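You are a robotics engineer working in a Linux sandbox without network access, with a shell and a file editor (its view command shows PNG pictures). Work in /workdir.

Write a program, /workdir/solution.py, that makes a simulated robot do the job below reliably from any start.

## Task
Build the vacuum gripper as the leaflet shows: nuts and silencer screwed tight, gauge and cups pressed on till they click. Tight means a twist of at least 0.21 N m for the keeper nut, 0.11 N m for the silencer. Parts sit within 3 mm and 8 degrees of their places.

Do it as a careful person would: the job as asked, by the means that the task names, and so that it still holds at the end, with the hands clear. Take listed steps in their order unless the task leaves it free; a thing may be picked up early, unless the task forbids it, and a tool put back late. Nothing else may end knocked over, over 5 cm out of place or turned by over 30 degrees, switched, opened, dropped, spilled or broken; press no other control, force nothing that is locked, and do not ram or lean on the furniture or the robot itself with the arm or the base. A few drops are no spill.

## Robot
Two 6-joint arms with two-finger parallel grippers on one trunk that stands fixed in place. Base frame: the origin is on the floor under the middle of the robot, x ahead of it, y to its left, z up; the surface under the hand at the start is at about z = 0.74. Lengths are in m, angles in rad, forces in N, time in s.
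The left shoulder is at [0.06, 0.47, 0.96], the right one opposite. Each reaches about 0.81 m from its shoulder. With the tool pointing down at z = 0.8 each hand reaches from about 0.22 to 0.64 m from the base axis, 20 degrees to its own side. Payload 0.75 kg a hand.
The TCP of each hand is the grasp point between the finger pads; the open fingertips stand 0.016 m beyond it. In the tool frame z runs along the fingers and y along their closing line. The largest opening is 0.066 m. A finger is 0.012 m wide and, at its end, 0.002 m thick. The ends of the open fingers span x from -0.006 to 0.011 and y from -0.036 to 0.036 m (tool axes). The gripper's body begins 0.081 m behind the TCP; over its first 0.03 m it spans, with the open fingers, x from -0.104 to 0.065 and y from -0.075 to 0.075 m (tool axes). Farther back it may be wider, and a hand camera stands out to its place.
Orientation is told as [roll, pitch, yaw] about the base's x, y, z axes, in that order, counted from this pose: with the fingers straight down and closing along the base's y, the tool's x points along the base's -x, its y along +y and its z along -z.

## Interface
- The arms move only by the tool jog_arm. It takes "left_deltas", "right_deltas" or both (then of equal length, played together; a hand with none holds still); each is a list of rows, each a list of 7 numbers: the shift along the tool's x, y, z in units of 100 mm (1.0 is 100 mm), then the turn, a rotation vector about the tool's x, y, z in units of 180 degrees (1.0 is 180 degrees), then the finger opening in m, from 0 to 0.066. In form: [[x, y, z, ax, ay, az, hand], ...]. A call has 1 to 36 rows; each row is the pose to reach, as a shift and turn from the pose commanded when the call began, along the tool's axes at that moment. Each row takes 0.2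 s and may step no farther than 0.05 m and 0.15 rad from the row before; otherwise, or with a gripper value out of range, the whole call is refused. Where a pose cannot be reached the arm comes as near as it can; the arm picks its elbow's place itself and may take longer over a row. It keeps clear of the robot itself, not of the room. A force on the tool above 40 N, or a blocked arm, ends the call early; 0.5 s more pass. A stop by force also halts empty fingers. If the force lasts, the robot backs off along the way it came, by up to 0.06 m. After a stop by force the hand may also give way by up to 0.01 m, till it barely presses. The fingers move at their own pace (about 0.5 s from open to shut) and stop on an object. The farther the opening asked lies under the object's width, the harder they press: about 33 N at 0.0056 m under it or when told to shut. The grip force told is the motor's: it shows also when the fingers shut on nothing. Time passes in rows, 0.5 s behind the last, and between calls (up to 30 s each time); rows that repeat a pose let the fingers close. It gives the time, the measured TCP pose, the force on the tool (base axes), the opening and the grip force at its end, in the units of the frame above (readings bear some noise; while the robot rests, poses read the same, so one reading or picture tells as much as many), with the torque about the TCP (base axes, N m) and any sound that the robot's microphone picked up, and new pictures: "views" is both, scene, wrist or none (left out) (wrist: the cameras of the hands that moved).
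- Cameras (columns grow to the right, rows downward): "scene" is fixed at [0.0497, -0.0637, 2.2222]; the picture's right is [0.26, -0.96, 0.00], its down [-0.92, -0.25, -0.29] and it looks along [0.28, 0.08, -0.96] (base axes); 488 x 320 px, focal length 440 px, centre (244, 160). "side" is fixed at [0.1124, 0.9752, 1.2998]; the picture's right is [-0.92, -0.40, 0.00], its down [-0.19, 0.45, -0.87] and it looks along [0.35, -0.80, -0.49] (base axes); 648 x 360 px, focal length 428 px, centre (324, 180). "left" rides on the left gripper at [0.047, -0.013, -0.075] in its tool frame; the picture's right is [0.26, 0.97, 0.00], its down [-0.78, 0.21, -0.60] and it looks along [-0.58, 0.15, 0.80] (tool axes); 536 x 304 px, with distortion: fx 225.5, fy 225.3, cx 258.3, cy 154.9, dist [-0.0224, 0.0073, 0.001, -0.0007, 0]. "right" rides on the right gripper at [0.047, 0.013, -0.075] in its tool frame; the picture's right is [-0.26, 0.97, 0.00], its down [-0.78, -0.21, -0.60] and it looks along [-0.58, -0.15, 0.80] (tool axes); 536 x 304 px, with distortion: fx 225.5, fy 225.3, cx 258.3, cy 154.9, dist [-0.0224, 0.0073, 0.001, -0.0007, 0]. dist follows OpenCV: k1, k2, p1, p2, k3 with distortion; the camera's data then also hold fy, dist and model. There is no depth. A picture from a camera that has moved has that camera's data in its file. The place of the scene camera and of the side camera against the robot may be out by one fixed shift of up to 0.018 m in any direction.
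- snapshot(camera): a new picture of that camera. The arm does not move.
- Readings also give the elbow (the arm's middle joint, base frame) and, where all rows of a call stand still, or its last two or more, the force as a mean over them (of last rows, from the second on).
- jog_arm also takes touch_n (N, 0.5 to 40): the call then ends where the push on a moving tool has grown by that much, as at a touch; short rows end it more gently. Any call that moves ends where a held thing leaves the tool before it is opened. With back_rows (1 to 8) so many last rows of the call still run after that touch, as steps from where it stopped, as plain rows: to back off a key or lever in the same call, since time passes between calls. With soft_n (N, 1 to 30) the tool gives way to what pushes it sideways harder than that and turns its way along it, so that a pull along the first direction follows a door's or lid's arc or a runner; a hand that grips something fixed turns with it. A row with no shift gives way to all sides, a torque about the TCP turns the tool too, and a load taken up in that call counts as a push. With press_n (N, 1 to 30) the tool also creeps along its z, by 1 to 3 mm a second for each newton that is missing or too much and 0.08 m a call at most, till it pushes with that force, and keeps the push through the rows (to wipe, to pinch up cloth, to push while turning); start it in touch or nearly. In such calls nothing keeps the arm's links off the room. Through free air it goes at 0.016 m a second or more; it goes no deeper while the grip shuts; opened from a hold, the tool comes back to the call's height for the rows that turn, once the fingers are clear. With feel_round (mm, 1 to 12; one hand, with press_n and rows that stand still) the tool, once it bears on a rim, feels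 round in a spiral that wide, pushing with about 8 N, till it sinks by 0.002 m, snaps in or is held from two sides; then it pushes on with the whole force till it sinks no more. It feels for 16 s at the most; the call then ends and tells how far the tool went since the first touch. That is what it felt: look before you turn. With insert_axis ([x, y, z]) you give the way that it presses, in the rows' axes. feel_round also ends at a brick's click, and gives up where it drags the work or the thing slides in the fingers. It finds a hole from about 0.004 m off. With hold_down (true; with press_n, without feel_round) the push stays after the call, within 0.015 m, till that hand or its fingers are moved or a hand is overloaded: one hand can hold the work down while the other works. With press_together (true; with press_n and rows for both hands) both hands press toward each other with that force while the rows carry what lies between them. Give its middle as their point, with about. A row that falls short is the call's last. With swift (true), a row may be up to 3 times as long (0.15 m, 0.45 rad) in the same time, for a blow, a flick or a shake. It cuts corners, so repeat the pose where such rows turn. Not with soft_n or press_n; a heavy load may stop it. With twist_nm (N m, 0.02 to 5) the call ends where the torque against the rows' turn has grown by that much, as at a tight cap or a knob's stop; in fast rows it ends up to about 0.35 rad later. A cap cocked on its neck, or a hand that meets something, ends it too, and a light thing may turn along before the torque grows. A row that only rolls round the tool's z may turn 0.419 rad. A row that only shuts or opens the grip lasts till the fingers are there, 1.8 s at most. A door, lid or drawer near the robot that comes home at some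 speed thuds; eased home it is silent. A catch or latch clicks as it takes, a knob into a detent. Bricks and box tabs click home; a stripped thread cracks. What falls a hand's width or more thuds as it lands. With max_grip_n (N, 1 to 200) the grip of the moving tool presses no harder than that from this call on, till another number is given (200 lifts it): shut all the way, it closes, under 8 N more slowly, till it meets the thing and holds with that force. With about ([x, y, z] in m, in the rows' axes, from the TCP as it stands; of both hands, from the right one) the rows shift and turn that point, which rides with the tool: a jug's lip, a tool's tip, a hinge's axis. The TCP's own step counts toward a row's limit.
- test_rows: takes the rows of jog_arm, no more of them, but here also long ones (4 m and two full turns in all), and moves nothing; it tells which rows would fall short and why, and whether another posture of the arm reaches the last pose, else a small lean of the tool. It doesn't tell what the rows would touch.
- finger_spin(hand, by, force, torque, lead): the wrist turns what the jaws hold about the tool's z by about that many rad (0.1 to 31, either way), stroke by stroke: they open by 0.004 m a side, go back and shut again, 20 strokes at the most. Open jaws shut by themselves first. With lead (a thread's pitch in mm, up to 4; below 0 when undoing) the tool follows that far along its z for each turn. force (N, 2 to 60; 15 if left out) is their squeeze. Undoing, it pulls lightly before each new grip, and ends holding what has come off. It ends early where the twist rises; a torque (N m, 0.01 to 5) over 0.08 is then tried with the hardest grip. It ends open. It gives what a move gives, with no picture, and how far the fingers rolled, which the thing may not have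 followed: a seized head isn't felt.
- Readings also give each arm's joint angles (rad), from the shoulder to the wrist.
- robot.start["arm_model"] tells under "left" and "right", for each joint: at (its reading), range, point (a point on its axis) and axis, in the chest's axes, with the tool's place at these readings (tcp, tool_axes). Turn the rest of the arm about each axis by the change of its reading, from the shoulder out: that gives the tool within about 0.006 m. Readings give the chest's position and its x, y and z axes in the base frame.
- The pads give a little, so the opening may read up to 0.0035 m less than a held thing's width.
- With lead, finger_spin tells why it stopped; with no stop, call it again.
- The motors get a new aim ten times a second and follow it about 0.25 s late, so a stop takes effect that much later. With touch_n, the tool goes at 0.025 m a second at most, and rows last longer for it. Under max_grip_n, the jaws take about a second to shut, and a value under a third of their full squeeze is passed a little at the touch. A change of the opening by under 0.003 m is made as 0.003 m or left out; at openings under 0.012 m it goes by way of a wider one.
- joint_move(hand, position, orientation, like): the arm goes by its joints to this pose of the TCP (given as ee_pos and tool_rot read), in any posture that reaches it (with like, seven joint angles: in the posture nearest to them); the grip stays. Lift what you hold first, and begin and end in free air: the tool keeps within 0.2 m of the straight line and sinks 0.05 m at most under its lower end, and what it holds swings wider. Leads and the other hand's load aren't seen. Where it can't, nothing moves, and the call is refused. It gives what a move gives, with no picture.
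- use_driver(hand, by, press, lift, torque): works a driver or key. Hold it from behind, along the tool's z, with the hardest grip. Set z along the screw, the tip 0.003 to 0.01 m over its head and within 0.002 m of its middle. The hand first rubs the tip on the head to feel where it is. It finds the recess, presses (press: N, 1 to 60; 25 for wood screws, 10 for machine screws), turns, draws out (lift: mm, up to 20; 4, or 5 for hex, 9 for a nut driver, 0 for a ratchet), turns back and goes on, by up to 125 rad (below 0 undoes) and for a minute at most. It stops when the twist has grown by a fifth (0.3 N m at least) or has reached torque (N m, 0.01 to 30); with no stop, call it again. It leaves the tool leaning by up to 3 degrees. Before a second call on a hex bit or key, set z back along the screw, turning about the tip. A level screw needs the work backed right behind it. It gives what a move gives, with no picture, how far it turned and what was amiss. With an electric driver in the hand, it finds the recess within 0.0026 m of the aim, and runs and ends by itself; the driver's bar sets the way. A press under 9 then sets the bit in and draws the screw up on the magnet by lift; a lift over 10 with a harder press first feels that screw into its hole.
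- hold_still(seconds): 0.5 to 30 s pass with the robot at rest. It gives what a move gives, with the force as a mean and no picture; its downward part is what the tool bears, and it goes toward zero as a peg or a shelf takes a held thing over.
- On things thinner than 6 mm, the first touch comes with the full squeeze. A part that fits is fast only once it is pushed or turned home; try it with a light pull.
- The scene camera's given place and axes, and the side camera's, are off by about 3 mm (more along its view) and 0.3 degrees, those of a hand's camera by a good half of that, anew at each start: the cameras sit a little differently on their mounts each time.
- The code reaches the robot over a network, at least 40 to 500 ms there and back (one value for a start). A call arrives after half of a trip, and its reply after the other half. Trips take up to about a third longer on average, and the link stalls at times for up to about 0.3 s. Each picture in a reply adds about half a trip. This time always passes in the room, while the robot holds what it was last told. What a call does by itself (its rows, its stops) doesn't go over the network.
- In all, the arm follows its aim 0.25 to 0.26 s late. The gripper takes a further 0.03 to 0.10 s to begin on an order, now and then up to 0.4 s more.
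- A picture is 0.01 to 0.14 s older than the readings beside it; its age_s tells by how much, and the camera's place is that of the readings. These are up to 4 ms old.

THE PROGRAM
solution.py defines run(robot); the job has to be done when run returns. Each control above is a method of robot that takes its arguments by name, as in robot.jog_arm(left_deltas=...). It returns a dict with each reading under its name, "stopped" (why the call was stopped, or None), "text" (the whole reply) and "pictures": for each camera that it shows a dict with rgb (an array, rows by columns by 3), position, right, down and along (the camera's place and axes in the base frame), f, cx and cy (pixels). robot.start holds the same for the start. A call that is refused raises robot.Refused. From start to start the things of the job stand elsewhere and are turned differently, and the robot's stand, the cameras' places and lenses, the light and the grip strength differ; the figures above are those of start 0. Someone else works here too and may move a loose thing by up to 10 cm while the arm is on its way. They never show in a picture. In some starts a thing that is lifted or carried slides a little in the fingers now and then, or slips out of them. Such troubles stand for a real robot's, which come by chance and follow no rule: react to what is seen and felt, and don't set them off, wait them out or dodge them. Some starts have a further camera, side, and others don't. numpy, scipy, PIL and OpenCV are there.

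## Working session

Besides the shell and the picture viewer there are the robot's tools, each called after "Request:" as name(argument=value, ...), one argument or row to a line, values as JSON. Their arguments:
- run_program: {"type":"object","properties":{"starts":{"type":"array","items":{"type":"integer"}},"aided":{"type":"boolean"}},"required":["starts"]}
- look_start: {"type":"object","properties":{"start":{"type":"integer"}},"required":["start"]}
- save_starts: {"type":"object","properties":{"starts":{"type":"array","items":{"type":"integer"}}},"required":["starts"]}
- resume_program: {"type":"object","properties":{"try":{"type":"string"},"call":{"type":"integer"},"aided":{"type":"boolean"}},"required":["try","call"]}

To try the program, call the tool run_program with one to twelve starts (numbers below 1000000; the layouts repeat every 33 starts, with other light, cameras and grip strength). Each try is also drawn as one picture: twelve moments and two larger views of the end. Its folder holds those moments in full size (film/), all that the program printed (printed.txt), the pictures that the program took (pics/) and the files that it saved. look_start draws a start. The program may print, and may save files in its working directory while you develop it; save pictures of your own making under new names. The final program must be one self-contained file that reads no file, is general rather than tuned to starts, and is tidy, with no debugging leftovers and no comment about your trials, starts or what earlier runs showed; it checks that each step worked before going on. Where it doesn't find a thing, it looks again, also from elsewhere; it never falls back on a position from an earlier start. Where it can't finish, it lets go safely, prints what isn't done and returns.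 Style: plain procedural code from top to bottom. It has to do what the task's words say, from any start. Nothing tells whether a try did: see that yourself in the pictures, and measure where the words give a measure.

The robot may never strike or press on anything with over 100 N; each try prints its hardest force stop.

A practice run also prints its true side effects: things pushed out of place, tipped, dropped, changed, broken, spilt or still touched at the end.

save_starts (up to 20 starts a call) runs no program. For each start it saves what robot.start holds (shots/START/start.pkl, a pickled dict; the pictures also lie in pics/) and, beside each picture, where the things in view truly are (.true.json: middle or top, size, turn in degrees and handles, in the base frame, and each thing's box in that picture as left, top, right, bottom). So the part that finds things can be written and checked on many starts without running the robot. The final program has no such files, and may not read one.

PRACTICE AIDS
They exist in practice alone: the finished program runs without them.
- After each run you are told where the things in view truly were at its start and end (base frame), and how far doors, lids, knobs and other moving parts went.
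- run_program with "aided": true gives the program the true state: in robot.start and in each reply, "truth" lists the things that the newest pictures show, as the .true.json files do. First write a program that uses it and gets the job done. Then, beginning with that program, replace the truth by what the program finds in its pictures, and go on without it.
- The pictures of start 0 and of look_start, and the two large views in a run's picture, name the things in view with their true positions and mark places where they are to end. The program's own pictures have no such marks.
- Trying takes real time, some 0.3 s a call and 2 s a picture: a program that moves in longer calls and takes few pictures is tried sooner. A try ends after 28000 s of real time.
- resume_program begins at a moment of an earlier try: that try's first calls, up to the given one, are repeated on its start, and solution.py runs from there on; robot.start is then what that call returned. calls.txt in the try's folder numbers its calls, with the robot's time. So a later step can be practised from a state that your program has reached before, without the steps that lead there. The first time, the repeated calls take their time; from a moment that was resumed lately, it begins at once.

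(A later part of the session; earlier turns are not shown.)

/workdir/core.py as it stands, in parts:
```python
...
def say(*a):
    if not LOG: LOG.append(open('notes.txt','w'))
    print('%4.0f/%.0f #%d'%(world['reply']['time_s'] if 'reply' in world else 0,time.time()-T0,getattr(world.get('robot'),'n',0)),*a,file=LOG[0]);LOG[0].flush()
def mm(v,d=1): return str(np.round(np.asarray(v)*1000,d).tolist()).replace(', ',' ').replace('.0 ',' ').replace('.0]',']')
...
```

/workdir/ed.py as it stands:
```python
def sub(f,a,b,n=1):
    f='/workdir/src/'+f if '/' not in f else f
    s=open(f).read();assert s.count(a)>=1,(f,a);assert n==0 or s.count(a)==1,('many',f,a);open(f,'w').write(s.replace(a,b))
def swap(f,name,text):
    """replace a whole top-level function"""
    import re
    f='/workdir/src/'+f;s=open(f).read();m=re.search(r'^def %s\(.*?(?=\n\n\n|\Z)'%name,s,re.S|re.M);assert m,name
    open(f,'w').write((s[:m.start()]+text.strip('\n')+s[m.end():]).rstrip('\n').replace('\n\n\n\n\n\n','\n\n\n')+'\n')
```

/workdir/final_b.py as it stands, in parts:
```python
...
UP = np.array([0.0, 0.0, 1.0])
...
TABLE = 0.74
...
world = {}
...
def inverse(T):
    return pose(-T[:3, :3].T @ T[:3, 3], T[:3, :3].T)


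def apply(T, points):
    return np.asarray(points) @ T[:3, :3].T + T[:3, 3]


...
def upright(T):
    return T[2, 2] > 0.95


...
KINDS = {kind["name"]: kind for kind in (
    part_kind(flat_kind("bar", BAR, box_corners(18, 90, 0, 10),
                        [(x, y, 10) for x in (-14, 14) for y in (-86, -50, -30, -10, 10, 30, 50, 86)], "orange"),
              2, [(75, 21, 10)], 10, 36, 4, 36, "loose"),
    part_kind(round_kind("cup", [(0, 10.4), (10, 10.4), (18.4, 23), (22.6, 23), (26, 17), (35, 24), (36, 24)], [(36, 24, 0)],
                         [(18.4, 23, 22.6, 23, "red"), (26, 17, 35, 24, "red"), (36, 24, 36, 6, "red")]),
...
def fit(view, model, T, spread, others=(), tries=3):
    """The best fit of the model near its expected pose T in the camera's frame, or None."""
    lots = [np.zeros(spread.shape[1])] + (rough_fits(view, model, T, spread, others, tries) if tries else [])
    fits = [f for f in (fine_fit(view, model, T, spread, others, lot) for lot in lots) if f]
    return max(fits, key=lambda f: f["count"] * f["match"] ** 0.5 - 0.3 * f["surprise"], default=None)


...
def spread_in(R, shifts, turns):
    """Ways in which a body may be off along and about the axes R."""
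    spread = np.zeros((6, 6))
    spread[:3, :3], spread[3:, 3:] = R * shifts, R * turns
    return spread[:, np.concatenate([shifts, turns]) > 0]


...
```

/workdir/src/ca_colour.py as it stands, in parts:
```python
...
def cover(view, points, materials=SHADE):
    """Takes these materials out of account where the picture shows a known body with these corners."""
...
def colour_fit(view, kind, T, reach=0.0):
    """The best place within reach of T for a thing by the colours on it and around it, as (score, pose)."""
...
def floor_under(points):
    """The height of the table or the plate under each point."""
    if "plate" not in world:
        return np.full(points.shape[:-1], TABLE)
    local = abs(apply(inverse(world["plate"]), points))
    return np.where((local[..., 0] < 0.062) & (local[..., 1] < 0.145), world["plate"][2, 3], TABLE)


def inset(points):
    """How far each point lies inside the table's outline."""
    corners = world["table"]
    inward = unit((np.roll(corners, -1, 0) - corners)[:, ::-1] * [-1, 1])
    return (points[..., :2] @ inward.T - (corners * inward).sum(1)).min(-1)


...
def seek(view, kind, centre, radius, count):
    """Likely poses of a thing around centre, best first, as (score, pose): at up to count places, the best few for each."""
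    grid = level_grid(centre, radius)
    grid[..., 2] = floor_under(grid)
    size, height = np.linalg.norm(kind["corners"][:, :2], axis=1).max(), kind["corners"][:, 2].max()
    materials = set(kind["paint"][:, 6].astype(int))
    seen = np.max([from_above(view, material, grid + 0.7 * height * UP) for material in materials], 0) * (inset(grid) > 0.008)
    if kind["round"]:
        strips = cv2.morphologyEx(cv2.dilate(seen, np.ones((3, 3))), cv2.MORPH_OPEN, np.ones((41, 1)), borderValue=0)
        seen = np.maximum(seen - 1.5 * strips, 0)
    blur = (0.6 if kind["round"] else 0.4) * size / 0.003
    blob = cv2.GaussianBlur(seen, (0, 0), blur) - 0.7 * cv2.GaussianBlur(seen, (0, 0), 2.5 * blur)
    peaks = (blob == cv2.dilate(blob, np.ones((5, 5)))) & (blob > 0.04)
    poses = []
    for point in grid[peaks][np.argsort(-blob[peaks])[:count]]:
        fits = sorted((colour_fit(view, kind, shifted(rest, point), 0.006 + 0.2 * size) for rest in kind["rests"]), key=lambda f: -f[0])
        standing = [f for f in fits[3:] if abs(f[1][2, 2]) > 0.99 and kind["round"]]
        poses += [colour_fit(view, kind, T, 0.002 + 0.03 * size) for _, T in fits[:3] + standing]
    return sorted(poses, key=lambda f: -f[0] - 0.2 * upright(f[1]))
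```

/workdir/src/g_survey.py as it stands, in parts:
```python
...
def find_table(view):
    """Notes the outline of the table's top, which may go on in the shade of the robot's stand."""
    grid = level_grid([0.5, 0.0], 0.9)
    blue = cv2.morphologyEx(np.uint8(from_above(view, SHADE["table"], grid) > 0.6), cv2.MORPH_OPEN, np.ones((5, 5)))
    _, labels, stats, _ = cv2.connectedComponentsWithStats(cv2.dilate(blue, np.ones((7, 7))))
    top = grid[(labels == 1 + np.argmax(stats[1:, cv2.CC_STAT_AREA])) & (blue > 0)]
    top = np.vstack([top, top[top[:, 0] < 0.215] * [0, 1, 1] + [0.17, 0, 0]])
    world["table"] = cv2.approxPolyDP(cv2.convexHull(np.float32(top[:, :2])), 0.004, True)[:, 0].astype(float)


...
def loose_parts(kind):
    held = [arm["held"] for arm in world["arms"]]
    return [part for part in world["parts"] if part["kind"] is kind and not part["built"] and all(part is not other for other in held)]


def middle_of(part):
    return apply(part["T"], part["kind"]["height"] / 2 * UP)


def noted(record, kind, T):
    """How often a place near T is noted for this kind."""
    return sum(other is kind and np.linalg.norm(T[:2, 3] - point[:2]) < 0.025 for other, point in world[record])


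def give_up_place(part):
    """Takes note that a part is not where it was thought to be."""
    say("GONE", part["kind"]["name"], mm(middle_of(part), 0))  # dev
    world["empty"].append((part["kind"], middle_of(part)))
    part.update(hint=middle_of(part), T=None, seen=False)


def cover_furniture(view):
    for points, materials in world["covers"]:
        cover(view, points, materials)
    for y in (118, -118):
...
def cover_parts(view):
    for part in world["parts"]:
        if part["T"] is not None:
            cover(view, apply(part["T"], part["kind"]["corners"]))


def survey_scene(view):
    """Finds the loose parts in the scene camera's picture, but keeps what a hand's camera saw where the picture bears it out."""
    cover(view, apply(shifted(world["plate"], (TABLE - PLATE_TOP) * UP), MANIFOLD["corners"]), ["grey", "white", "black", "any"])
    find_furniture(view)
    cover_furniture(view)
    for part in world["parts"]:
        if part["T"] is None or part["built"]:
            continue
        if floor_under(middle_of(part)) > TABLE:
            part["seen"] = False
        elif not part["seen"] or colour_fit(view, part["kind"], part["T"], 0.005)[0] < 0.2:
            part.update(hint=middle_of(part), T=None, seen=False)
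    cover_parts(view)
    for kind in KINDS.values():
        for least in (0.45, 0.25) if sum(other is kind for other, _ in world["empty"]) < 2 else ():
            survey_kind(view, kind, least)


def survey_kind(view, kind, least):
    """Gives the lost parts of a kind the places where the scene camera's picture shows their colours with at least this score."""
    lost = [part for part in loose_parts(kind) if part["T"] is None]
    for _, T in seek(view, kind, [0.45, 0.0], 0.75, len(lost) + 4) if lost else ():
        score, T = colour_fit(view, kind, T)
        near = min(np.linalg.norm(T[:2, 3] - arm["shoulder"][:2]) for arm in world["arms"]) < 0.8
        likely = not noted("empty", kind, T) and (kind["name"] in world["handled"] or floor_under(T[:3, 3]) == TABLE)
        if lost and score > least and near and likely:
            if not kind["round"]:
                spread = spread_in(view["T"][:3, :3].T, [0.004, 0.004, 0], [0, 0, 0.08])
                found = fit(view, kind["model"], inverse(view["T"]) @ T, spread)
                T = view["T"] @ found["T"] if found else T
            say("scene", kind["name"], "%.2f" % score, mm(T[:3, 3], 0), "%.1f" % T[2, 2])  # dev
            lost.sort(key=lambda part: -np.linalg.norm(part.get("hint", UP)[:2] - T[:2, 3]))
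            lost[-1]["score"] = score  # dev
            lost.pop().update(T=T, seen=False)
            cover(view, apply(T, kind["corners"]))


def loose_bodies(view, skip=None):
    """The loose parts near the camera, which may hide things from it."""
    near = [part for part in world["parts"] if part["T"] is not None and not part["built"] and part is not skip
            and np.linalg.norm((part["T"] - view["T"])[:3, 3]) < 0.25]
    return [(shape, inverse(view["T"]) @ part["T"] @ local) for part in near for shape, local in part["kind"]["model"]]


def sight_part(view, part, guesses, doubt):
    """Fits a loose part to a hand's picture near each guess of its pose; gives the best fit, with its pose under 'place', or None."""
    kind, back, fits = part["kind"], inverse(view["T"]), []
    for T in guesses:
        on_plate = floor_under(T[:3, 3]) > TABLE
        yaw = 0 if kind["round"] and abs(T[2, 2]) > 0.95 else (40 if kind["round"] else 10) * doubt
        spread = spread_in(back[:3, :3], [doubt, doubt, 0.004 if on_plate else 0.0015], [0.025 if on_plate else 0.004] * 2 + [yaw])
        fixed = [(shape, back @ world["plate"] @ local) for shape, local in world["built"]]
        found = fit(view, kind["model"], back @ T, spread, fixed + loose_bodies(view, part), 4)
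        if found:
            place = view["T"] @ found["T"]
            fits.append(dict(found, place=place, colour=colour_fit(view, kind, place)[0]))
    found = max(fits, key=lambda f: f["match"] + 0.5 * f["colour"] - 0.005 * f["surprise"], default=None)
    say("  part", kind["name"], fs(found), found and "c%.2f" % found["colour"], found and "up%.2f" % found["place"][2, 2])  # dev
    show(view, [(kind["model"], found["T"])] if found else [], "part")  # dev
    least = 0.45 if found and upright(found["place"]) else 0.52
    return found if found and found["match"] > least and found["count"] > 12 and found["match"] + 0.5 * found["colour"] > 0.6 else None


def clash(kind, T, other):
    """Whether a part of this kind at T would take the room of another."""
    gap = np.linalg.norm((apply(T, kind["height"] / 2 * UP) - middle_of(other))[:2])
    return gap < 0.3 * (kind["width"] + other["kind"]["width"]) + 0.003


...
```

```bash
cd /workdir && cp -r src src_b && python - <<'E'
from ed import *
sub('g_survey.py','* [0, 1, 1] + [0.17, 0, 0]','* [0, 1, 1] + [0.155, 0, 0]')
swap('g_survey.py','give_up_place','''
def forget(part):
    """Takes a part as lost; where it last surely was stays as a hint."""
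    part.update(hint=middle_of(part) if part["seen"] else part["hint"], T=None, seen=False)


def give_up_place(part):
    """Takes note that a part is not where it was thought to be."""
    say("GONE", part["kind"]["name"], mm(middle_of(part), 0))  # dev
    world["empty"].append((part["kind"], middle_of(part)))
    forget(part)
''')
sub('g_survey.py','''            part.update(hint=middle_of(part), T=None, seen=False)
    cover_parts(view)
    for kind in KINDS.values():
        for least in (0.45, 0.25) if sum(other is kind for other, _ in world["empty"]) < 2 else ():
            survey_kind(view, kind, least)
''','''            forget(part)
    cover_parts(view)
    for kind in KINDS.values():
        survey_kind(view, kind, 0.25 if sum(other is kind for other, _ in world["empty"]) < 2 else 0.75)
''')
swap('g_survey.py','survey_kind','''
def survey_kind(view, kind, least):
    """Gives the lost parts of a kind the places where the scene camera's picture shows their colours with at least this score.
    A place counts for more where the part would stand upright, and near where one last was."""
    lost = [part for part in loose_parts(kind) if part["T"] is None]
    away = lambda part, T: 1.0 if part["hint"] is None else np.linalg.norm(part["hint"][:2] - T[:2, 3])
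    places = [T for _, T in (seek(view, kind, [0.45, 0.0], 0.75, len(lost) + 5) if lost else ())
              if min(np.linalg.norm(T[:2, 3] - arm["shoulder"][:2]) for arm in world["arms"]) < 0.8 and not noted("empty", kind, T)
              and (kind["name"] in world["handled"] or floor_under(T[:3, 3]) == TABLE)]
    while lost:
        fits = [(score, T) for score, T in (colour_fit(view, kind, T) for T in places) if score > least]
        if not fits:
            return
        score, T = max(fits, key=lambda f: f[0] + 0.2 * upright(f[1]) + 0.2 * any(away(part, f[1]) < 0.12 for part in lost))
        if not kind["round"]:
            spread = spread_in(view["T"][:3, :3].T, [0.004, 0.004, 0], [0, 0, 0.08])
            found = fit(view, kind["model"], inverse(view["T"]) @ T, spread)
            T = view["T"] @ found["T"] if found else T
        say("scene", kind["name"], "%.2f" % score, mm(T[:3, 3], 0), "%.1f" % T[2, 2])  # dev
        lost.sort(key=lambda part: -away(part, T))
        part = lost.pop()
        part["score"] = score  # dev
        part.update(T=T, seen=False, hint=T[:3, 3] if score > 0.7 else part["hint"])
        cover(view, apply(T, kind["corners"]))
''')
sub('ca_colour.py','''    peaks = (blob == cv2.dilate(blob, np.ones((5, 5)))) & (blob > 0.04)
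''','''    peaks = (blob == cv2.dilate(blob, np.ones((5, 5)))) & (blob > 0.04) & (inset(grid) > 0.012)
''')
sub('ca_colour.py','''    return sorted(poses, key=''','''    poses = [(score, T) for score, T in poses if inset(apply(T, height / 2 * UP)) > 0.008]
    return sorted(poses, key=''')
sub('g_survey.py','''        if found:
            place = view["T"] @ found["T"]
            fits.append(dict(found, place=place, colour=colour_fit(view, kind, place)[0]))
''','''        place = view["T"] @ found["T"] if found else None
        if found and not any(clash(kind, place, other) for other in known_parts(part)):
            fits.append(dict(found, place=place, colour=colour_fit(view, kind, place)[0]))
''')
s=open('src/g_survey.py').read()
import re
m=re.search(r'^def clash\(.*?(?=\n\n\n)',s,re.S|re.M);s=s[:m.start()]+s[m.end()+3:]
s=s.replace('def sight_part(',m[0]+'''


def known_parts(part):
    """The other parts of a part's kind that are built in, and so are never to be taken for it."""
    return [other for other in world["parts"] if other["kind"] is part["kind"] and other["built"]]


def sight_part(''');open('src/g_survey.py','w').write(s)
E
sed -n '/^def loose_bodies/,$p' src/g_survey.py
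```

```text
def loose_bodies(view, skip=None):
    """The loose parts near the camera, which may hide things from it."""
    near = [part for part in world["parts"] if part["T"] is not None and not part["built"] and part is not skip
            and np.linalg.norm((part["T"] - view["T"])[:3, 3]) < 0.25]
    return [(shape, inverse(view["T"]) @ part["T"] @ local) for part in near for shape, local in part["kind"]["model"]]


def clash(kind, T, other):
    """Whether a part of this kind at T would take the room of another."""
    gap = np.linalg.norm((apply(T, kind["height"] / 2 * UP) - middle_of(other))[:2])
    return gap < 0.3 * (kind["width"] + other["kind"]["width"]) + 0.003


def known_parts(part):
    """The other parts of a part's kind that are built in, and so are never to be taken for it."""
    return [other for other in world["parts"] if other["kind"] is part["kind"] and other["built"]]


def sight_part(view, part, guesses, doubt):
    """Fits a loose part to a hand's picture near each guess of its pose; gives the best fit, with its pose under 'place', or None."""
    kind, back, fits = part["kind"], inverse(view["T"]), []
    for T in guesses:
        on_plate = floor_under(T[:3, 3]) > TABLE
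        yaw = 0 if kind["round"] and abs(T[2, 2]) > 0.95 else (40 if kind["round"] else 10) * doubt
        spread = spread_in(back[:3, :3], [doubt, doubt, 0.004 if on_plate else 0.0015], [0.025 if on_plate else 0.004] * 2 + [yaw])
        fixed = [(shape, back @ world["plate"] @ local) for shape, local in world["built"]]
        found = fit(view, kind["model"], back @ T, spread, fixed + loose_bodies(view, part), 4)
        place = view["T"] @ found["T"] if found else None
        if found and not any(clash(kind, place, other) for other in known_parts(part)):
            fits.append(dict(found, place=place, colour=colour_fit(view, kind, place)[0]))
    found = max(fits, key=lambda f: f["match"] + 0.5 * f["colour"] - 0.005 * f["surprise"], default=None)
    say("  part", kind["name"], fs(found), found and "c%.2f" % found["colour"], found and "up%.2f" % found["place"][2, 2])  # dev
    show(view, [(kind["model"], found["T"])] if found else [], "part")  # dev
    least = 0.45 if found and upright(found["place"]) else 0.52
    return found if found and found["match"] > least and found["count"] > 12 and found["match"] + 0.5 * found["colour"] > 0.6 else None


def recognise(view, part, centre, radius):
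    """Looks for a part around centre in a hand's picture, however it lies, and notes its pose; gives whether it was found."""
    kind = part["kind"]
    others = [other for other in world["parts"] if other is not part and other["T"] is not None]
    sure = [other for other in others if other["kind"] is kind or (other["seen"] and not other["built"])]
    cover_furniture(view)
    guesses = [T for T in [part["T"]] if T is not None] + [T for score, T in seek(view, kind, centre, radius, 5) if score > 0.12][:20]
    for x, y in dict(STEPS)[kind["name"]]:
        seat = world["plate"] @ at_mm(x, y, kind["seat"])
        if np.linalg.norm(seat[:2, 3] - centre[:2]) < radius:
            guesses = [shifted(seat, height * UP) for height in np.arange(0, kind["entry"] + 0.002, 0.009)] + guesses
    guesses = [T for T in guesses if noted("felt wrong", kind, T) < 2 and not any(clash(kind, T, other) for other in sure)]
    found = sight_part(view, part, guesses[:12], 0.007)
    if found:
        part.update(T=found["place"], seen=True)
        for other in others:
            if not other["built"] and not other["seen"] and clash(kind, part["T"], other):
                other["T"] = None
    return bool(found)


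def look_at(point, distance, twist):
    """A picture of point from a hand's camera, from the side that twist asks for; None where no arm gets there."""
    skin, rows, options = hand_skin(OPEN), blocks(), []
    for arm in world["arms"]:
        for heading in np.linspace(-1.2, 1.2, 7):
            for lean in (-0.3, -0.1, 0.1, 0.3, 0.5):
                R = hand_axes(bearing(arm, point) + heading, lean)
                T = pose(point - R @ apply(arm["mount"], distance * UP), R)
                if strain(arm, T) < math.inf and clearance(T, skin, rows) > 0.015:
                    options.append((strain(arm, T) + abs(heading - twist) + 2 * (lean + 0.2) ** 2 + 0.5 * parked(arm), arm, T))
    if not options:
        return None
    _, arm, T = min(options, key=lambda option: option[0])
    make_way(arm)
    arm["grip"] = OPEN
    travel(arm, solve(arm, T))
    view = look(arm)
    if floor_under(point) > TABLE:
        sight_plate(view, loose_bodies(view))
    return view


def inspect(part):
    """Looks closely at where a part is thought to be, from several sides if need be."""
    point = middle_of(part)
    for distance, twist in ((0.17, 0.0), (0.2, 1.2), (0.2, -1.2)):
        view = look_at(point, distance, twist)
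        if view and recognise(view, part, point, 0.04):
            return
    give_up_place(part)


def sweep(kind):
    """Looks for the lost parts of a kind with the hands' cameras: where they last were, and then all over the table."""
    places = [np.array([x, y, TABLE]) for y in np.arange(-0.45, 0.6, 0.18) for x in (0.3, 0.47, 0.64)]
    lost = [part for part in loose_parts(kind) if part["T"] is None]
    hints = [part["hint"] for part in lost if "hint" in part]
    stops = [(np.array([*hint[:2], floor_under(hint)]), twist) for hint in hints for twist in (0.0, 1.0, -1.0)]
    near = stops[0][0] if stops else world["plate"][:3, 3]
    stops += [(place, 0.0) for place in sorted(places, key=lambda place: np.linalg.norm(place - near)) if inset(place) > 0]
    for point, twist in stops:
        view = look_at(point, 0.24, twist) if lost else None
        while view and lost and recognise(view, lost[-1], point, 0.14):
            lost.pop()


def survey(kind):
    """Looks over the table with the arms out of the way, and makes sure of the parts of this kind."""
    make_way()
    view = take_picture("scene")
    view["T"] = shifted(view["T"], world["shift"])
    survey_scene(view)
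    sweep(kind)
    cover_parts(view)
    survey_kind(view, kind, 0.45)
```

```bash
cd /workdir && wc -l src/*.py src_b/*.py | tail -30 && diff -r src_b src | head -400
```

```text
   183 src/a_base.py
   141 src/b_shapes.py
   210 src/c_edges.py
   103 src/ca_colour.py
   129 src/d_motion.py
    95 src/e_calibrate.py
   412 src/f_plan.py
   246 src/g_survey.py
   168 src/h_handle.py
   258 src/i_fit.py
   152 src/j_job.py
   183 src_b/a_base.py
   141 src_b/b_shapes.py
   210 src_b/c_edges.py
   102 src_b/ca_colour.py
   129 src_b/d_motion.py
    95 src_b/e_calibrate.py
   412 src_b/f_plan.py
   231 src_b/g_survey.py
   168 src_b/h_handle.py
   258 src_b/i_fit.py
   152 src_b/j_job.py
  4178 total
diff -r src_b/ca_colour.py src/ca_colour.py
96c96
<     peaks = (blob == cv2.dilate(blob, np.ones((5, 5)))) & (blob > 0.04)
---
>     peaks = (blob == cv2.dilate(blob, np.ones((5, 5)))) & (blob > 0.04) & (inset(grid) > 0.012)
101a102
>     poses = [(score, T) for score, T in poses if inset(apply(T, height / 2 * UP)) > 0.008]
diff -r src_b/g_survey.py src/g_survey.py
9c9
<     top = np.vstack([top, top[top[:, 0] < 0.215] * [0, 1, 1] + [0.17, 0, 0]])
---
>     top = np.vstack([top, top[top[:, 0] < 0.215] * [0, 1, 1] + [0.155, 0, 0]])
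66a67,71
> def forget(part):
>     """Takes a part as lost; where it last surely was stays as a hint."""
>     part.update(hint=middle_of(part) if part["seen"] else part["hint"], T=None, seen=False)
> 
> 
71c76
<     part.update(hint=middle_of(part), T=None, seen=False)
---
>     forget(part)
98c103
<             part.update(hint=middle_of(part), T=None, seen=False)
---
>             forget(part)
101,102c106
<         for least in (0.45, 0.25) if sum(other is kind for other, _ in world["empty"]) < 2 else ():
<             survey_kind(view, kind, least)
---
>         survey_kind(view, kind, 0.25 if sum(other is kind for other, _ in world["empty"]) < 2 else 0.75)
106c110,111
<     """Gives the lost parts of a kind the places where the scene camera's picture shows their colours with at least this score."""
---
>     """Gives the lost parts of a kind the places where the scene camera's picture shows their colours with at least this score.
>     A place counts for more where the part would stand upright, and near where one last was."""
108,121c113,131
<     for _, T in seek(view, kind, [0.45, 0.0], 0.75, len(lost) + 4) if lost else ():
<         score, T = colour_fit(view, kind, T)
<         near = min(np.linalg.norm(T[:2, 3] - arm["shoulder"][:2]) for arm in world["arms"]) < 0.8
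<         likely = not noted("empty", kind, T) and (kind["name"] in world["handled"] or floor_under(T[:3, 3]) == TABLE)
<         if lost and score > least and near and likely:
<             if not kind["round"]:
<                 spread = spread_in(view["T"][:3, :3].T, [0.004, 0.004, 0], [0, 0, 0.08])
<                 found = fit(view, kind["model"], inverse(view["T"]) @ T, spread)
<                 T = view["T"] @ found["T"] if found else T
<             say("scene", kind["name"], "%.2f" % score, mm(T[:3, 3], 0), "%.1f" % T[2, 2])  # dev
<             lost.sort(key=lambda part: -np.linalg.norm(part.get("hint", UP)[:2] - T[:2, 3]))
<             lost[-1]["score"] = score  # dev
<             lost.pop().update(T=T, seen=False)
<             cover(view, apply(T, kind["corners"]))
---
>     away = lambda part, T: 1.0 if part["hint"] is None else np.linalg.norm(part["hint"][:2] - T[:2, 3])
>     places = [T for _, T in (seek(view, kind, [0.45, 0.0], 0.75, len(lost) + 5) if lost else ())
>               if min(np.linalg.norm(T[:2, 3] - arm["shoulder"][:2]) for arm in world["arms"]) < 0.8 and not noted("empty", kind, T)
>               and (kind["name"] in world["handled"] or floor_under(T[:3, 3]) == TABLE)]
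>     while lost:
>         fits = [(score, T) for score, T in (colour_fit(view, kind, T) for T in places) if score > least]
>         if not fits:
>             return
>         score, T = max(fits, key=lambda f: f[0] + 0.2 * upright(f[1]) + 0.2 * any(away(part, f[1]) < 0.12 for part in lost))
>         if not kind["round"]:
>             spread = spread_in(view["T"][:3, :3].T, [0.004, 0.004, 0], [0, 0, 0.08])
>             found = fit(view, kind["model"], inverse(view["T"]) @ T, spread)
>             T = view["T"] @ found["T"] if found else T
>         say("scene", kind["name"], "%.2f" % score, mm(T[:3, 3], 0), "%.1f" % T[2, 2])  # dev
>         lost.sort(key=lambda part: -away(part, T))
>         part = lost.pop()
>         part["score"] = score  # dev
>         part.update(T=T, seen=False, hint=T[:3, 3] if score > 0.7 else part["hint"])
>         cover(view, apply(T, kind["corners"]))
130a141,151
> def clash(kind, T, other):
>     """Whether a part of this kind at T would take the room of another."""
>     gap = np.linalg.norm((apply(T, kind["height"] / 2 * UP) - middle_of(other))[:2])
>     return gap < 0.3 * (kind["width"] + other["kind"]["width"]) + 0.003
> 
> 
> def known_parts(part):
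>     """The other parts of a part's kind that are built in, and so are never to be taken for it."""
>     return [other for other in world["parts"] if other["kind"] is part["kind"] and other["built"]]
> 
> 
140,141c161,162
<         if found:
<             place = view["T"] @ found["T"]
---
>         place = view["T"] @ found["T"] if found else None
>         if found and not any(clash(kind, place, other) for other in known_parts(part)):
148,153d168
< 
< 
< def clash(kind, T, other):
<     """Whether a part of this kind at T would take the room of another."""
<     gap = np.linalg.norm((apply(T, kind["height"] / 2 * UP) - middle_of(other))[:2])
<     return gap < 0.3 * (kind["width"] + other["kind"]["width"]) + 0.003
```

```bash
cd /workdir && cat src/a_base.py src/b_shapes.py
```

```text
"""Builds the vacuum gripper on its manifold plate: cartridge, filters, stems, keeper bars, nuts, gauge, silencer, cups.

The scene camera finds the plate and the parts by their colours. The hands' cameras fit each thing's outline, and every sighting
of the plate refines how far the arms' readings are off. Each part is taken, lined up over its seat by sight, pushed or screwed
home and looked at again. After a trouble the hands are freed, the table is surveyed anew and the step is planned afresh.

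Poses are 4 x 4 matrices in the base frame unless said otherwise; lengths are in m, the shapes' figures in mm.
"""
import math

import cv2
import numpy as np
from scipy.spatial.transform import Rotation

UP = np.array([0.0, 0.0, 1.0])
DOWN = np.diag([-1.0, 1.0, -1.0])
JOINTS = [0, 1, 3, 4, 5, 6]
TABLE = 0.74
OPEN = 0.066
STIFFNESS = np.array([100, 265, 235, 72, 72, 30])

world = {}


class Trouble(Exception):
    """A step went otherwise than planned."""


# ---------------------------------------------------------------- geometry

def unit(v):
    return v / (np.linalg.norm(v, axis=-1, keepdims=True) + 1e-12)


def turn(vector):
    return cv2.Rodrigues(np.asarray(vector, float))[0]


def turn_vector(R):
    return Rotation.from_matrix(R).as_rotvec()


def about_y(a):
    c, s = math.cos(a), math.sin(a)
    return np.array([[c, 0, s], [0, 1, 0], [-s, 0, c]])


def about_z(a):
    c, s = math.cos(a), math.sin(a)
    return np.array([[c, -s, 0], [s, c, 0], [0, 0, 1]])


def pose(p, R=np.eye(3)):
    T = np.eye(4)
    T[:3, :3], T[:3, 3] = R, p
    return T


def inverse(T):
    return pose(-T[:3, :3].T @ T[:3, 3], T[:3, :3].T)


def apply(T, points):
    return np.asarray(points) @ T[:3, :3].T + T[:3, 3]


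def shifted(T, d):
    return pose(T[:3, 3] + d, T[:3, :3])


def nudged(T, d, centre):
    """T shifted by d[:3] and turned by d[3:] about centre."""
    R = turn(d[3:])
    return pose(R @ (T[:3, 3] - centre) + centre + d[:3], R @ T[:3, :3])


def apart(A, B):
    return np.linalg.norm(A[:3, 3] - B[:3, 3]), np.linalg.norm(turn_vector(A[:3, :3].T @ B[:3, :3]))


def yaw_of(T):
    return math.atan2(T[1, 0], T[0, 0])


def upright(T):
    return T[2, 2] > 0.95


def hand_axes(heading, lean):
    """Fingers closing level and leaning by lean from straight down toward heading."""
    return about_z(heading) @ about_y(-lean) @ DOWN


# -------------------------------------------------------------- kinematics

def make_arm(name, start):
    model = start["arm_model"][name]
    points = np.array(model["point"]) + np.round(start["chest position"], 3)
    at = np.array(model["at"])[JOINTS]
    sign = float(np.sign(model["axis"][0][2]))
    upper = (about_z(sign * at[0]) @ about_y(at[1])).T @ (points[3] - points[1])
    arm = {
        "name": name, "sign": sign, "side": float(np.sign(points[1][1])), "shoulder": points[1], "upper": upper * [1, 0, 1],
        "fore": np.linalg.norm(points[5] - points[3]),
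        "tool": np.linalg.norm(np.array(model["tcp"]) - model["point"][5]),
        "q": at, "way": np.zeros(6), "grip": OPEN, "opening": OPEN, "held": None, "hold": 0.0,
        "offsets": np.zeros(6), "slot": slice(4, 16) if name == "left" else slice(16, 28),
    }
    arm["command"] = at - lag(at, arm["way"])
    picture = start["pictures"][name]
    arm["mount"] = arm["given mount"] = inverse(read_pose(arm, start)) @ camera_pose(picture)
    return arm


def read_pose(arm, reply):
    R = Rotation.from_euler("xyz", reply[arm["name"] + "_tool_rot"]).as_matrix() @ DOWN
    return pose(reply[arm["name"] + "_ee_pos"], R)


def camera_pose(picture):
    axes = np.array([picture["right"], picture["down"], picture["along"]], float).T
    return pose(picture["position"], Rotation.from_matrix(axes).as_matrix())


def chain(arm, q):
    """The tool's pose and each joint's axis and a point on it."""
    s = arm["sign"]
    R0 = about_z(s * q[0])
    elbow = arm["shoulder"] + R0 @ about_y(q[1]) @ arm["upper"]
    R2 = R0 @ about_y(q[1] + q[2])
    wrist = elbow + arm["fore"] * R2[:, 2]
    R4 = R2 @ about_z(s * q[3]) @ about_y(q[4])
    R = R4 @ about_z(s * q[5])
    axes = np.array([s * UP, R0[:, 1], R0[:, 1], s * R2[:, 2], R4[:, 1], s * R[:, 2]])
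    points = np.array([arm["shoulder"], arm["shoulder"], elbow, wrist, wrist, wrist])
    return pose(wrist + arm["tool"] * R[:, 2], R), axes, points


def forward(arm, q):
    return chain(arm, q)[0]


def jacobian(arm, q, point=None):
    T, axes, points = chain(arm, q)
    return np.vstack([np.cross(axes, (T[:3, 3] if point is None else point) - points).T, axes.T])


def solve(arm, T):
    """The joint angles (elbow up, wrist bent down) that give the tool's pose T, or None."""
    s = arm["sign"]
    x, y, z = T[:3, 3] - arm["tool"] * T[:3, 2] - arm["shoulder"]
    a, b = math.hypot(arm["upper"][0], arm["upper"][2]), arm["fore"]
    crank = math.atan2(arm["upper"][0], arm["upper"][2])
    c = (x * x + y * y + z * z - a * a - b * b) / (2 * a * b)
    if abs(c) > 1:
        return None
    bend = math.acos(c)
    waist = math.atan2(y, x)
    shoulder = math.atan2(math.hypot(x, y), z) - math.atan2(b * math.sin(bend), a + b * c) - crank
    W = (about_z(waist) @ about_y(shoulder + bend + crank)).T @ T[:3, :3]
    return np.array([s * waist, shoulder, bend + crank, s * math.atan2(W[1, 2], W[0, 2]),
                     math.acos(min(1.0, max(-1.0, W[2, 2]))), s * math.atan2(W[2, 1], -W[2, 0])])


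def hand_pose(arm):
    """Where the tool truly is: the joints' readings with their offsets."""
    return forward(arm, arm["q"] + arm["offsets"])


def friction(q):
    return np.array([0.0026, 0.005 + 0.58 * sag(q)[1], 0.0075, 0.0025, 0.0045, 0.0035])


def sag(q):
    tip = math.sin(q[1] + q[2]) * math.cos(q[4]) + math.cos(q[1] + q[2]) * math.sin(q[4]) * math.cos(q[3])
    return np.array([0, 0.02 * math.sin(q[1]) + 0.008 * math.cos(q[1]) + 0.01 * math.sin(q[1] + q[2]) + 0.002 * tip,
                     0.008 * math.sin(q[1] + q[2]), -0.007 * math.sin(q[1] + q[2]) * math.sin(q[4]) * math.sin(q[3]),
                     0.007 * (math.cos(q[1] + q[2]) * math.sin(q[4]) + math.sin(q[1] + q[2]) * math.cos(q[4]) * math.cos(q[3])), 0])


def lag(q, way):
    """How far each joint rests from its command after last moving the way given."""
    return sag(q) - 0.9 * way * friction(q)
# ------------------------------------------------- shapes of the parts, in mm

def turned_shape(profile, marks=(), contrast=0):
    """A round body from its (height, radius) profile. Its outline shows as edges, and so do the circles marks,
    given as (height, radius, contrast); contrast is 1 where it is brighter outside, -1 where darker, 0 for either."""
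    corners = np.array(profile, float).reshape(-1, 2) / 1000
    marks = {(z / 1000, r / 1000): sign for z, r, sign in marks}
    shape = {"square": False, "slices": np.zeros((0, 3)), "lines": [], "rings": [], "walls": []}
    if len(corners):
        z, r = corners.T
        heights = np.unique(np.concatenate([z, np.arange(z[0], z[-1], 0.001)]))
        radii = np.maximum(np.interp(heights - 1e-7, z, r), np.interp(heights + 1e-7, z, r))
        shape["slices"] = np.column_stack([heights, radii, radii])
        sides = np.diff(np.vstack([(z[0], 0), corners, (z[-1], 0)]), axis=0)
        normals = unit(sides * [1, -1])
        for corner, below, above in zip(map(tuple, corners), normals, normals[1:]):
            if corner in marks or below[0] * above[1] > below[1] * above[0]:
                shape["rings"].append((*corner, marks.get(corner, contrast), below, above, corner in marks))
                marks.pop(corner, None)
        shape["walls"] = [(*a, *b, contrast) for a, b in zip(corners, corners[1:]) if b[0] - a[0] > 0.0035]
    shape["rings"] += [(*corner, sign, (0, 1), (0, 1), True) for corner, sign in marks.items()]
    return shape


def box_shape(half_x, half_y, low, high, contrast=None):
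    """A box whose top outline shows as edges, unless contrast is None."""
    x, y, z = half_x / 1000, half_y / 1000, high / 1000
    heights = np.linspace(low, high, 6) / 1000
    lines = [((s * x, -y, z), (s * x, y, z), (s, 0, 0), contrast) for s in (-1, 1)]
    lines += [((-x, s * y, z), (x, s * y, z), (0, s, 0), contrast) for s in (-1, 1)]
    return {"square": True, "slices": np.array([(h, x, y) for h in heights]), "rings": [], "walls": [],
            "lines": [] if contrast is None else lines}


def at_mm(x, y, z=0.0):
    return pose(np.array([x, y, z]) / 1000)


BLADE = np.array([(8, 0, 18), (-3, 0, 18), (8, 3, 18), (-3, 3, 18), (23, 2, -40), (24, 20, -40),
                  (-18, 0, -40), (-25, 0, -75), (24, 2, -66), (24, 30, -60), (-25, 30, -75)]) / 1000
KNUCKLE = np.array([(x, y, z) for y in (4, 42) for x, z in ((25, -47), (31, -52), (34, -60), (31, -70), (0, -75), (10, -50))]) / 1000

PLATE_TOP = 0.787
PORT = turned_shape([], [(0, 7.9, 1)])
STUD = turned_shape([(0, 4), (20, 4), (21, 3)], [(0, 4, -1), (21, 3, 0)], -1)
RING = turned_shape([(0, 12.5), (5.5, 12.5)], [(5.5, 12.5, -1), (5.5, 9.6, 1)])
NIPPLE = turned_shape([(9.5, 4.9), (12.5, 4.9)], [(12.5, 4.9, -1)], -1)
PORTS = [(x, y) for x in (40, -40) for y in (70, -70)]
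STUDS = [(40, 0), (-40, 0)]
PLATE = ([(box_shape(61.8, 144.9, -30, 0, 0), np.eye(4)), (RING, at_mm(0, -118)), (NIPPLE, at_mm(0, 118))]
         + [(STUD, at_mm(x, y)) for x, y in STUDS] + [(PORT, at_mm(x, y)) for x, y in PORTS])
HOLE = np.array([0.0, 0.07, 0.0])
BAR = ([(box_shape(18, 90, 0, 10, 0), np.eye(4)), (turned_shape([], [(10, 4.65, 0)]), np.eye(4))]
       + [(turned_shape([], [(10, 12.3, 0)]), at_mm(0, y)) for y in (70, -70)])

# Each material's colours against the table's, as logarithms (red over green, blue over green, brightness), and their spreads.
MATERIALS = {
    "table": [(0, 0, -0.15, 0.03, 0.03, 0.35)],
    "grey": [(0.15, -0.11, -0.15, 0.05, 0.05, 0.35)],
    "white": [(0.23, -0.22, 0.45, 0.05, 0.05, 0.22)],
    "black": [(0.2, -0.15, -1.05, 0.08, 0.08, 0.22), (0.02, 0, -1.3, 0.08, 0.06, 0.2), (0.11, -0.075, -0.7, 0.05, 0.04, 0.17)],
    "blue": [(-0.38, 0.3, -0.8, 0.12, 0.09, 0.3)],
    "bronze": [(0.5, -0.62, -0.28, 0.08, 0.14, 0.2), (0.36, -0.45, -0.65, 0.09, 0.14, 0.25)],
    "orange": [(0.82, -0.82, -0.15, 0.1, 0.14, 0.3), (0.64, -0.5, 0.08, 0.08, 0.08, 0.15)],
    "green": [(-0.45, -0.58, -0.2, 0.17, 0.17, 0.4)],
    "red": [(0.75, -0.14, -0.75, 0.22, 0.1, 0.4)],
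}
SHADE = {name: number for number, name in enumerate([*MATERIALS, "any"])}


def box_corners(half_x, half_y, low, high):
    return np.array([(x, y, z) for x in (-half_x, half_x) for y in (-half_y, half_y) for z in (low, high)]) / 1000


def flat_kind(name, model, corners, points, material):
    """A thing known by the colour of its level top at these points."""
    paint = np.array([(*np.array(point) / 1000, 0, 0, 1, SHADE[material]) for point in points])
    return {"name": name, "model": model, "corners": corners, "paint": paint, "round": False, "even": False,
            "rests": [pose(np.zeros(3), about_z(a)) for a in np.radians(np.arange(0, 180, 7.5))]}


def round_kind(name, profile, marks, bands):
    """A turned part. bands give its colours as (height, radius, height, radius, material); it rests on any wide face of its hull."""
    ring = [about_z(a) for a in np.radians(np.arange(0, 360, 30))]
    paint = []
    for z0, r0, z1, r1, material in bands:
        n = max(1, round(math.hypot(z1 - z0, r1 - r0) / 6))
        for z, r in np.linspace((z0, r0), (z1, r1), 2 * n + 1)[1::2]:
            paint += [(*R @ (r, 0, z) / 1000, *R @ (z1 - z0, 0, r0 - r1) * r / n, SHADE[material]) for R in ring]
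    corners = np.array([R @ (r, 0, z) / 1000 for z, r in profile for R in ring])
    height = profile[-1][0]
    even = profile == [(round(height - z, 1), r) for z, r in profile[::-1]]
    hull = cv2.convexHull(np.float32([(side * r, z) for z, r in profile for side in (1, -1)]))[:, 0]
    rests = [np.eye(4)]
    for dr, dz in np.roll(hull, -1, 0) - hull:
        if math.hypot(dr, dz) > 12 and (dz > 0 or (dz == 0 and dr < 0 and not even)):
            tilt = about_y(math.atan2(dz, dr))
            rest = pose(-tilt[:, 2] * [height / 2000, 0, 0] - UP * (corners @ tilt[2]).min(), tilt)
            rests += [pose(np.zeros(3), about_z(a)) @ rest for a in np.radians(np.arange(0, (180 if even else 360) if dz else 1, 20))]
    return {"name": name, "model": [(turned_shape(profile, marks), np.eye(4))], "corners": corners, "paint": np.array(paint),
            "round": True, "even": even, "rests": rests}


def part_kind(kind, count, steps, hold, width, seat, entry, joint):
    """steps: (half length, radius, top) of the upright blocks that enclose it; hold: the height at which it is gripped;
    seat: the height of its foot over the plate when it is home; entry: how far above that it first meets its mate."""
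    return dict(kind, count=count, steps=np.array(steps) / 1000, height=steps[-1][2] / 1000, hold=hold / 1000, width=width / 1000,
                seat=seat, entry=entry / 1000, joint=joint)


MANIFOLD = flat_kind("manifold", PLATE, np.vstack([box_corners(79, 165, 0, 10), box_corners(62, 145, 47, 47)]),
                     [(x, y, 20) for x in (-70, -25, 25, 70) for y in (-155, -100, -35, 35, 100, 155)], "any")
RAIL = flat_kind("rail", [], box_corners(20, 100, 0, 22), [(x, y, 22) for x in (-13, 13) for y in range(-95, 96, 19)], "grey")
KINDS = {kind["name"]: kind for kind in (
    part_kind(flat_kind("bar", BAR, box_corners(18, 90, 0, 10),
                        [(x, y, 10) for x in (-14, 14) for y in (-86, -50, -30, -10, 10, 30, 50, 86)], "orange"),
              2, [(75, 21, 10)], 10, 36, 4, 36, "loose"),
    part_kind(round_kind("cup", [(0, 10.4), (10, 10.4), (18.4, 23), (22.6, 23), (26, 17), (35, 24), (36, 24)], [(36, 24, 0)],
                         [(18.4, 23, 22.6, 23, "red"), (26, 17, 35, 24, "red"), (36, 24, 36, 6, "red")]),
              4, [(0, 24, 36)], 28, 47, 40, 10, "snap"),
    part_kind(round_kind("cartridge", [(0, 7.9), (1.2, 9), (30.8, 9), (32, 7.9)], [(32, 7.9, 0)],
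                         [(0, 0, 0, 8, "green"), (1, 9, 31, 9, "green"), (32, 8, 32, 0, "green")]),
              1, [(0, 9, 32)], 31, 18, -14, 19.5, "tight"),
    part_kind(round_kind("nut", [(0, 8.5), (7.4, 8.5), (7.4, 14.5), (21, 14.5)], [(21, 14.5, 0), (21, 4.2, 1)],
                         [(7.4, 9, 7.4, 14.5, "black"), (7.4, 14.5, 21, 14.5, "black"), (21, 14.5, 21, 0, "black")]),
              2, [(0, 15, 21)], 17, 29, 13.5, 7.5, "thread"),
    part_kind(round_kind("gauge", [(0, 11), (12.7, 11), (12.7, 19), (25.6, 19), (27.5, 17.2)], [(27.5, 17.2, -1)],
                         [(12.7, 12, 12.7, 19, "blue"), (12.7, 19, 25.6, 19, "blue"), (27.5, 16, 27.5, 3, "white")]),
              1, [(0, 19, 27.5)], 21, 37.5, 3, 10, "snap"),
    part_kind(round_kind("silencer", [(0, 16.8), (19.5, 16.8), (19.5, 16.5), (35.4, 16.5), (37.5, 14.4)], [],
                         [(0, 12, 0, 16.8, "grey"), (0, 16.8, 35.4, 16.5, "grey"), (37.5, 15, 37.5, 0, "white")]),
              1, [(0, 17, 37.5)], 28, 33, 0.5, 21, "thread"),
    part_kind(round_kind("filter", [(0, 6), (1, 7), (29, 7), (30, 6)], [(30, 6, 0)],
                         [(0, 0, 0, 6, "bronze"), (1, 7, 29, 7, "bronze"), (30, 6, 30, 0, "bronze")]),
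              4, [(0, 7, 30)], 29, 14, -14, 14, "tight"),
    part_kind(round_kind("stem", [(0, 15), (3, 15), (3, 11), (38.5, 11), (40, 9.5), (40, 5), (49, 5), (50, 3.8)],
                         [(3, 15, 0), (38.5, 11, 0), (50, 3.8, 0)],
                         [(0, 8, 0, 15, "grey"), (3, 15, 3, 11, "grey"), (3, 11, 38.5, 11, "grey"), (40, 11, 40, 0, "grey")]),
              4, [(0, 15, 3), (0, 11, 40), (0, 6, 50)], 30, 22, 0, 17, "loose"))}
STEPS = [("cartridge", [(0, -118)]), ("filter", PORTS), ("stem", PORTS), ("bar", STUDS), ("nut", STUDS),
         ("gauge", [(0, 118)]), ("silencer", [(0, -118)]), ("cup", PORTS)]
```

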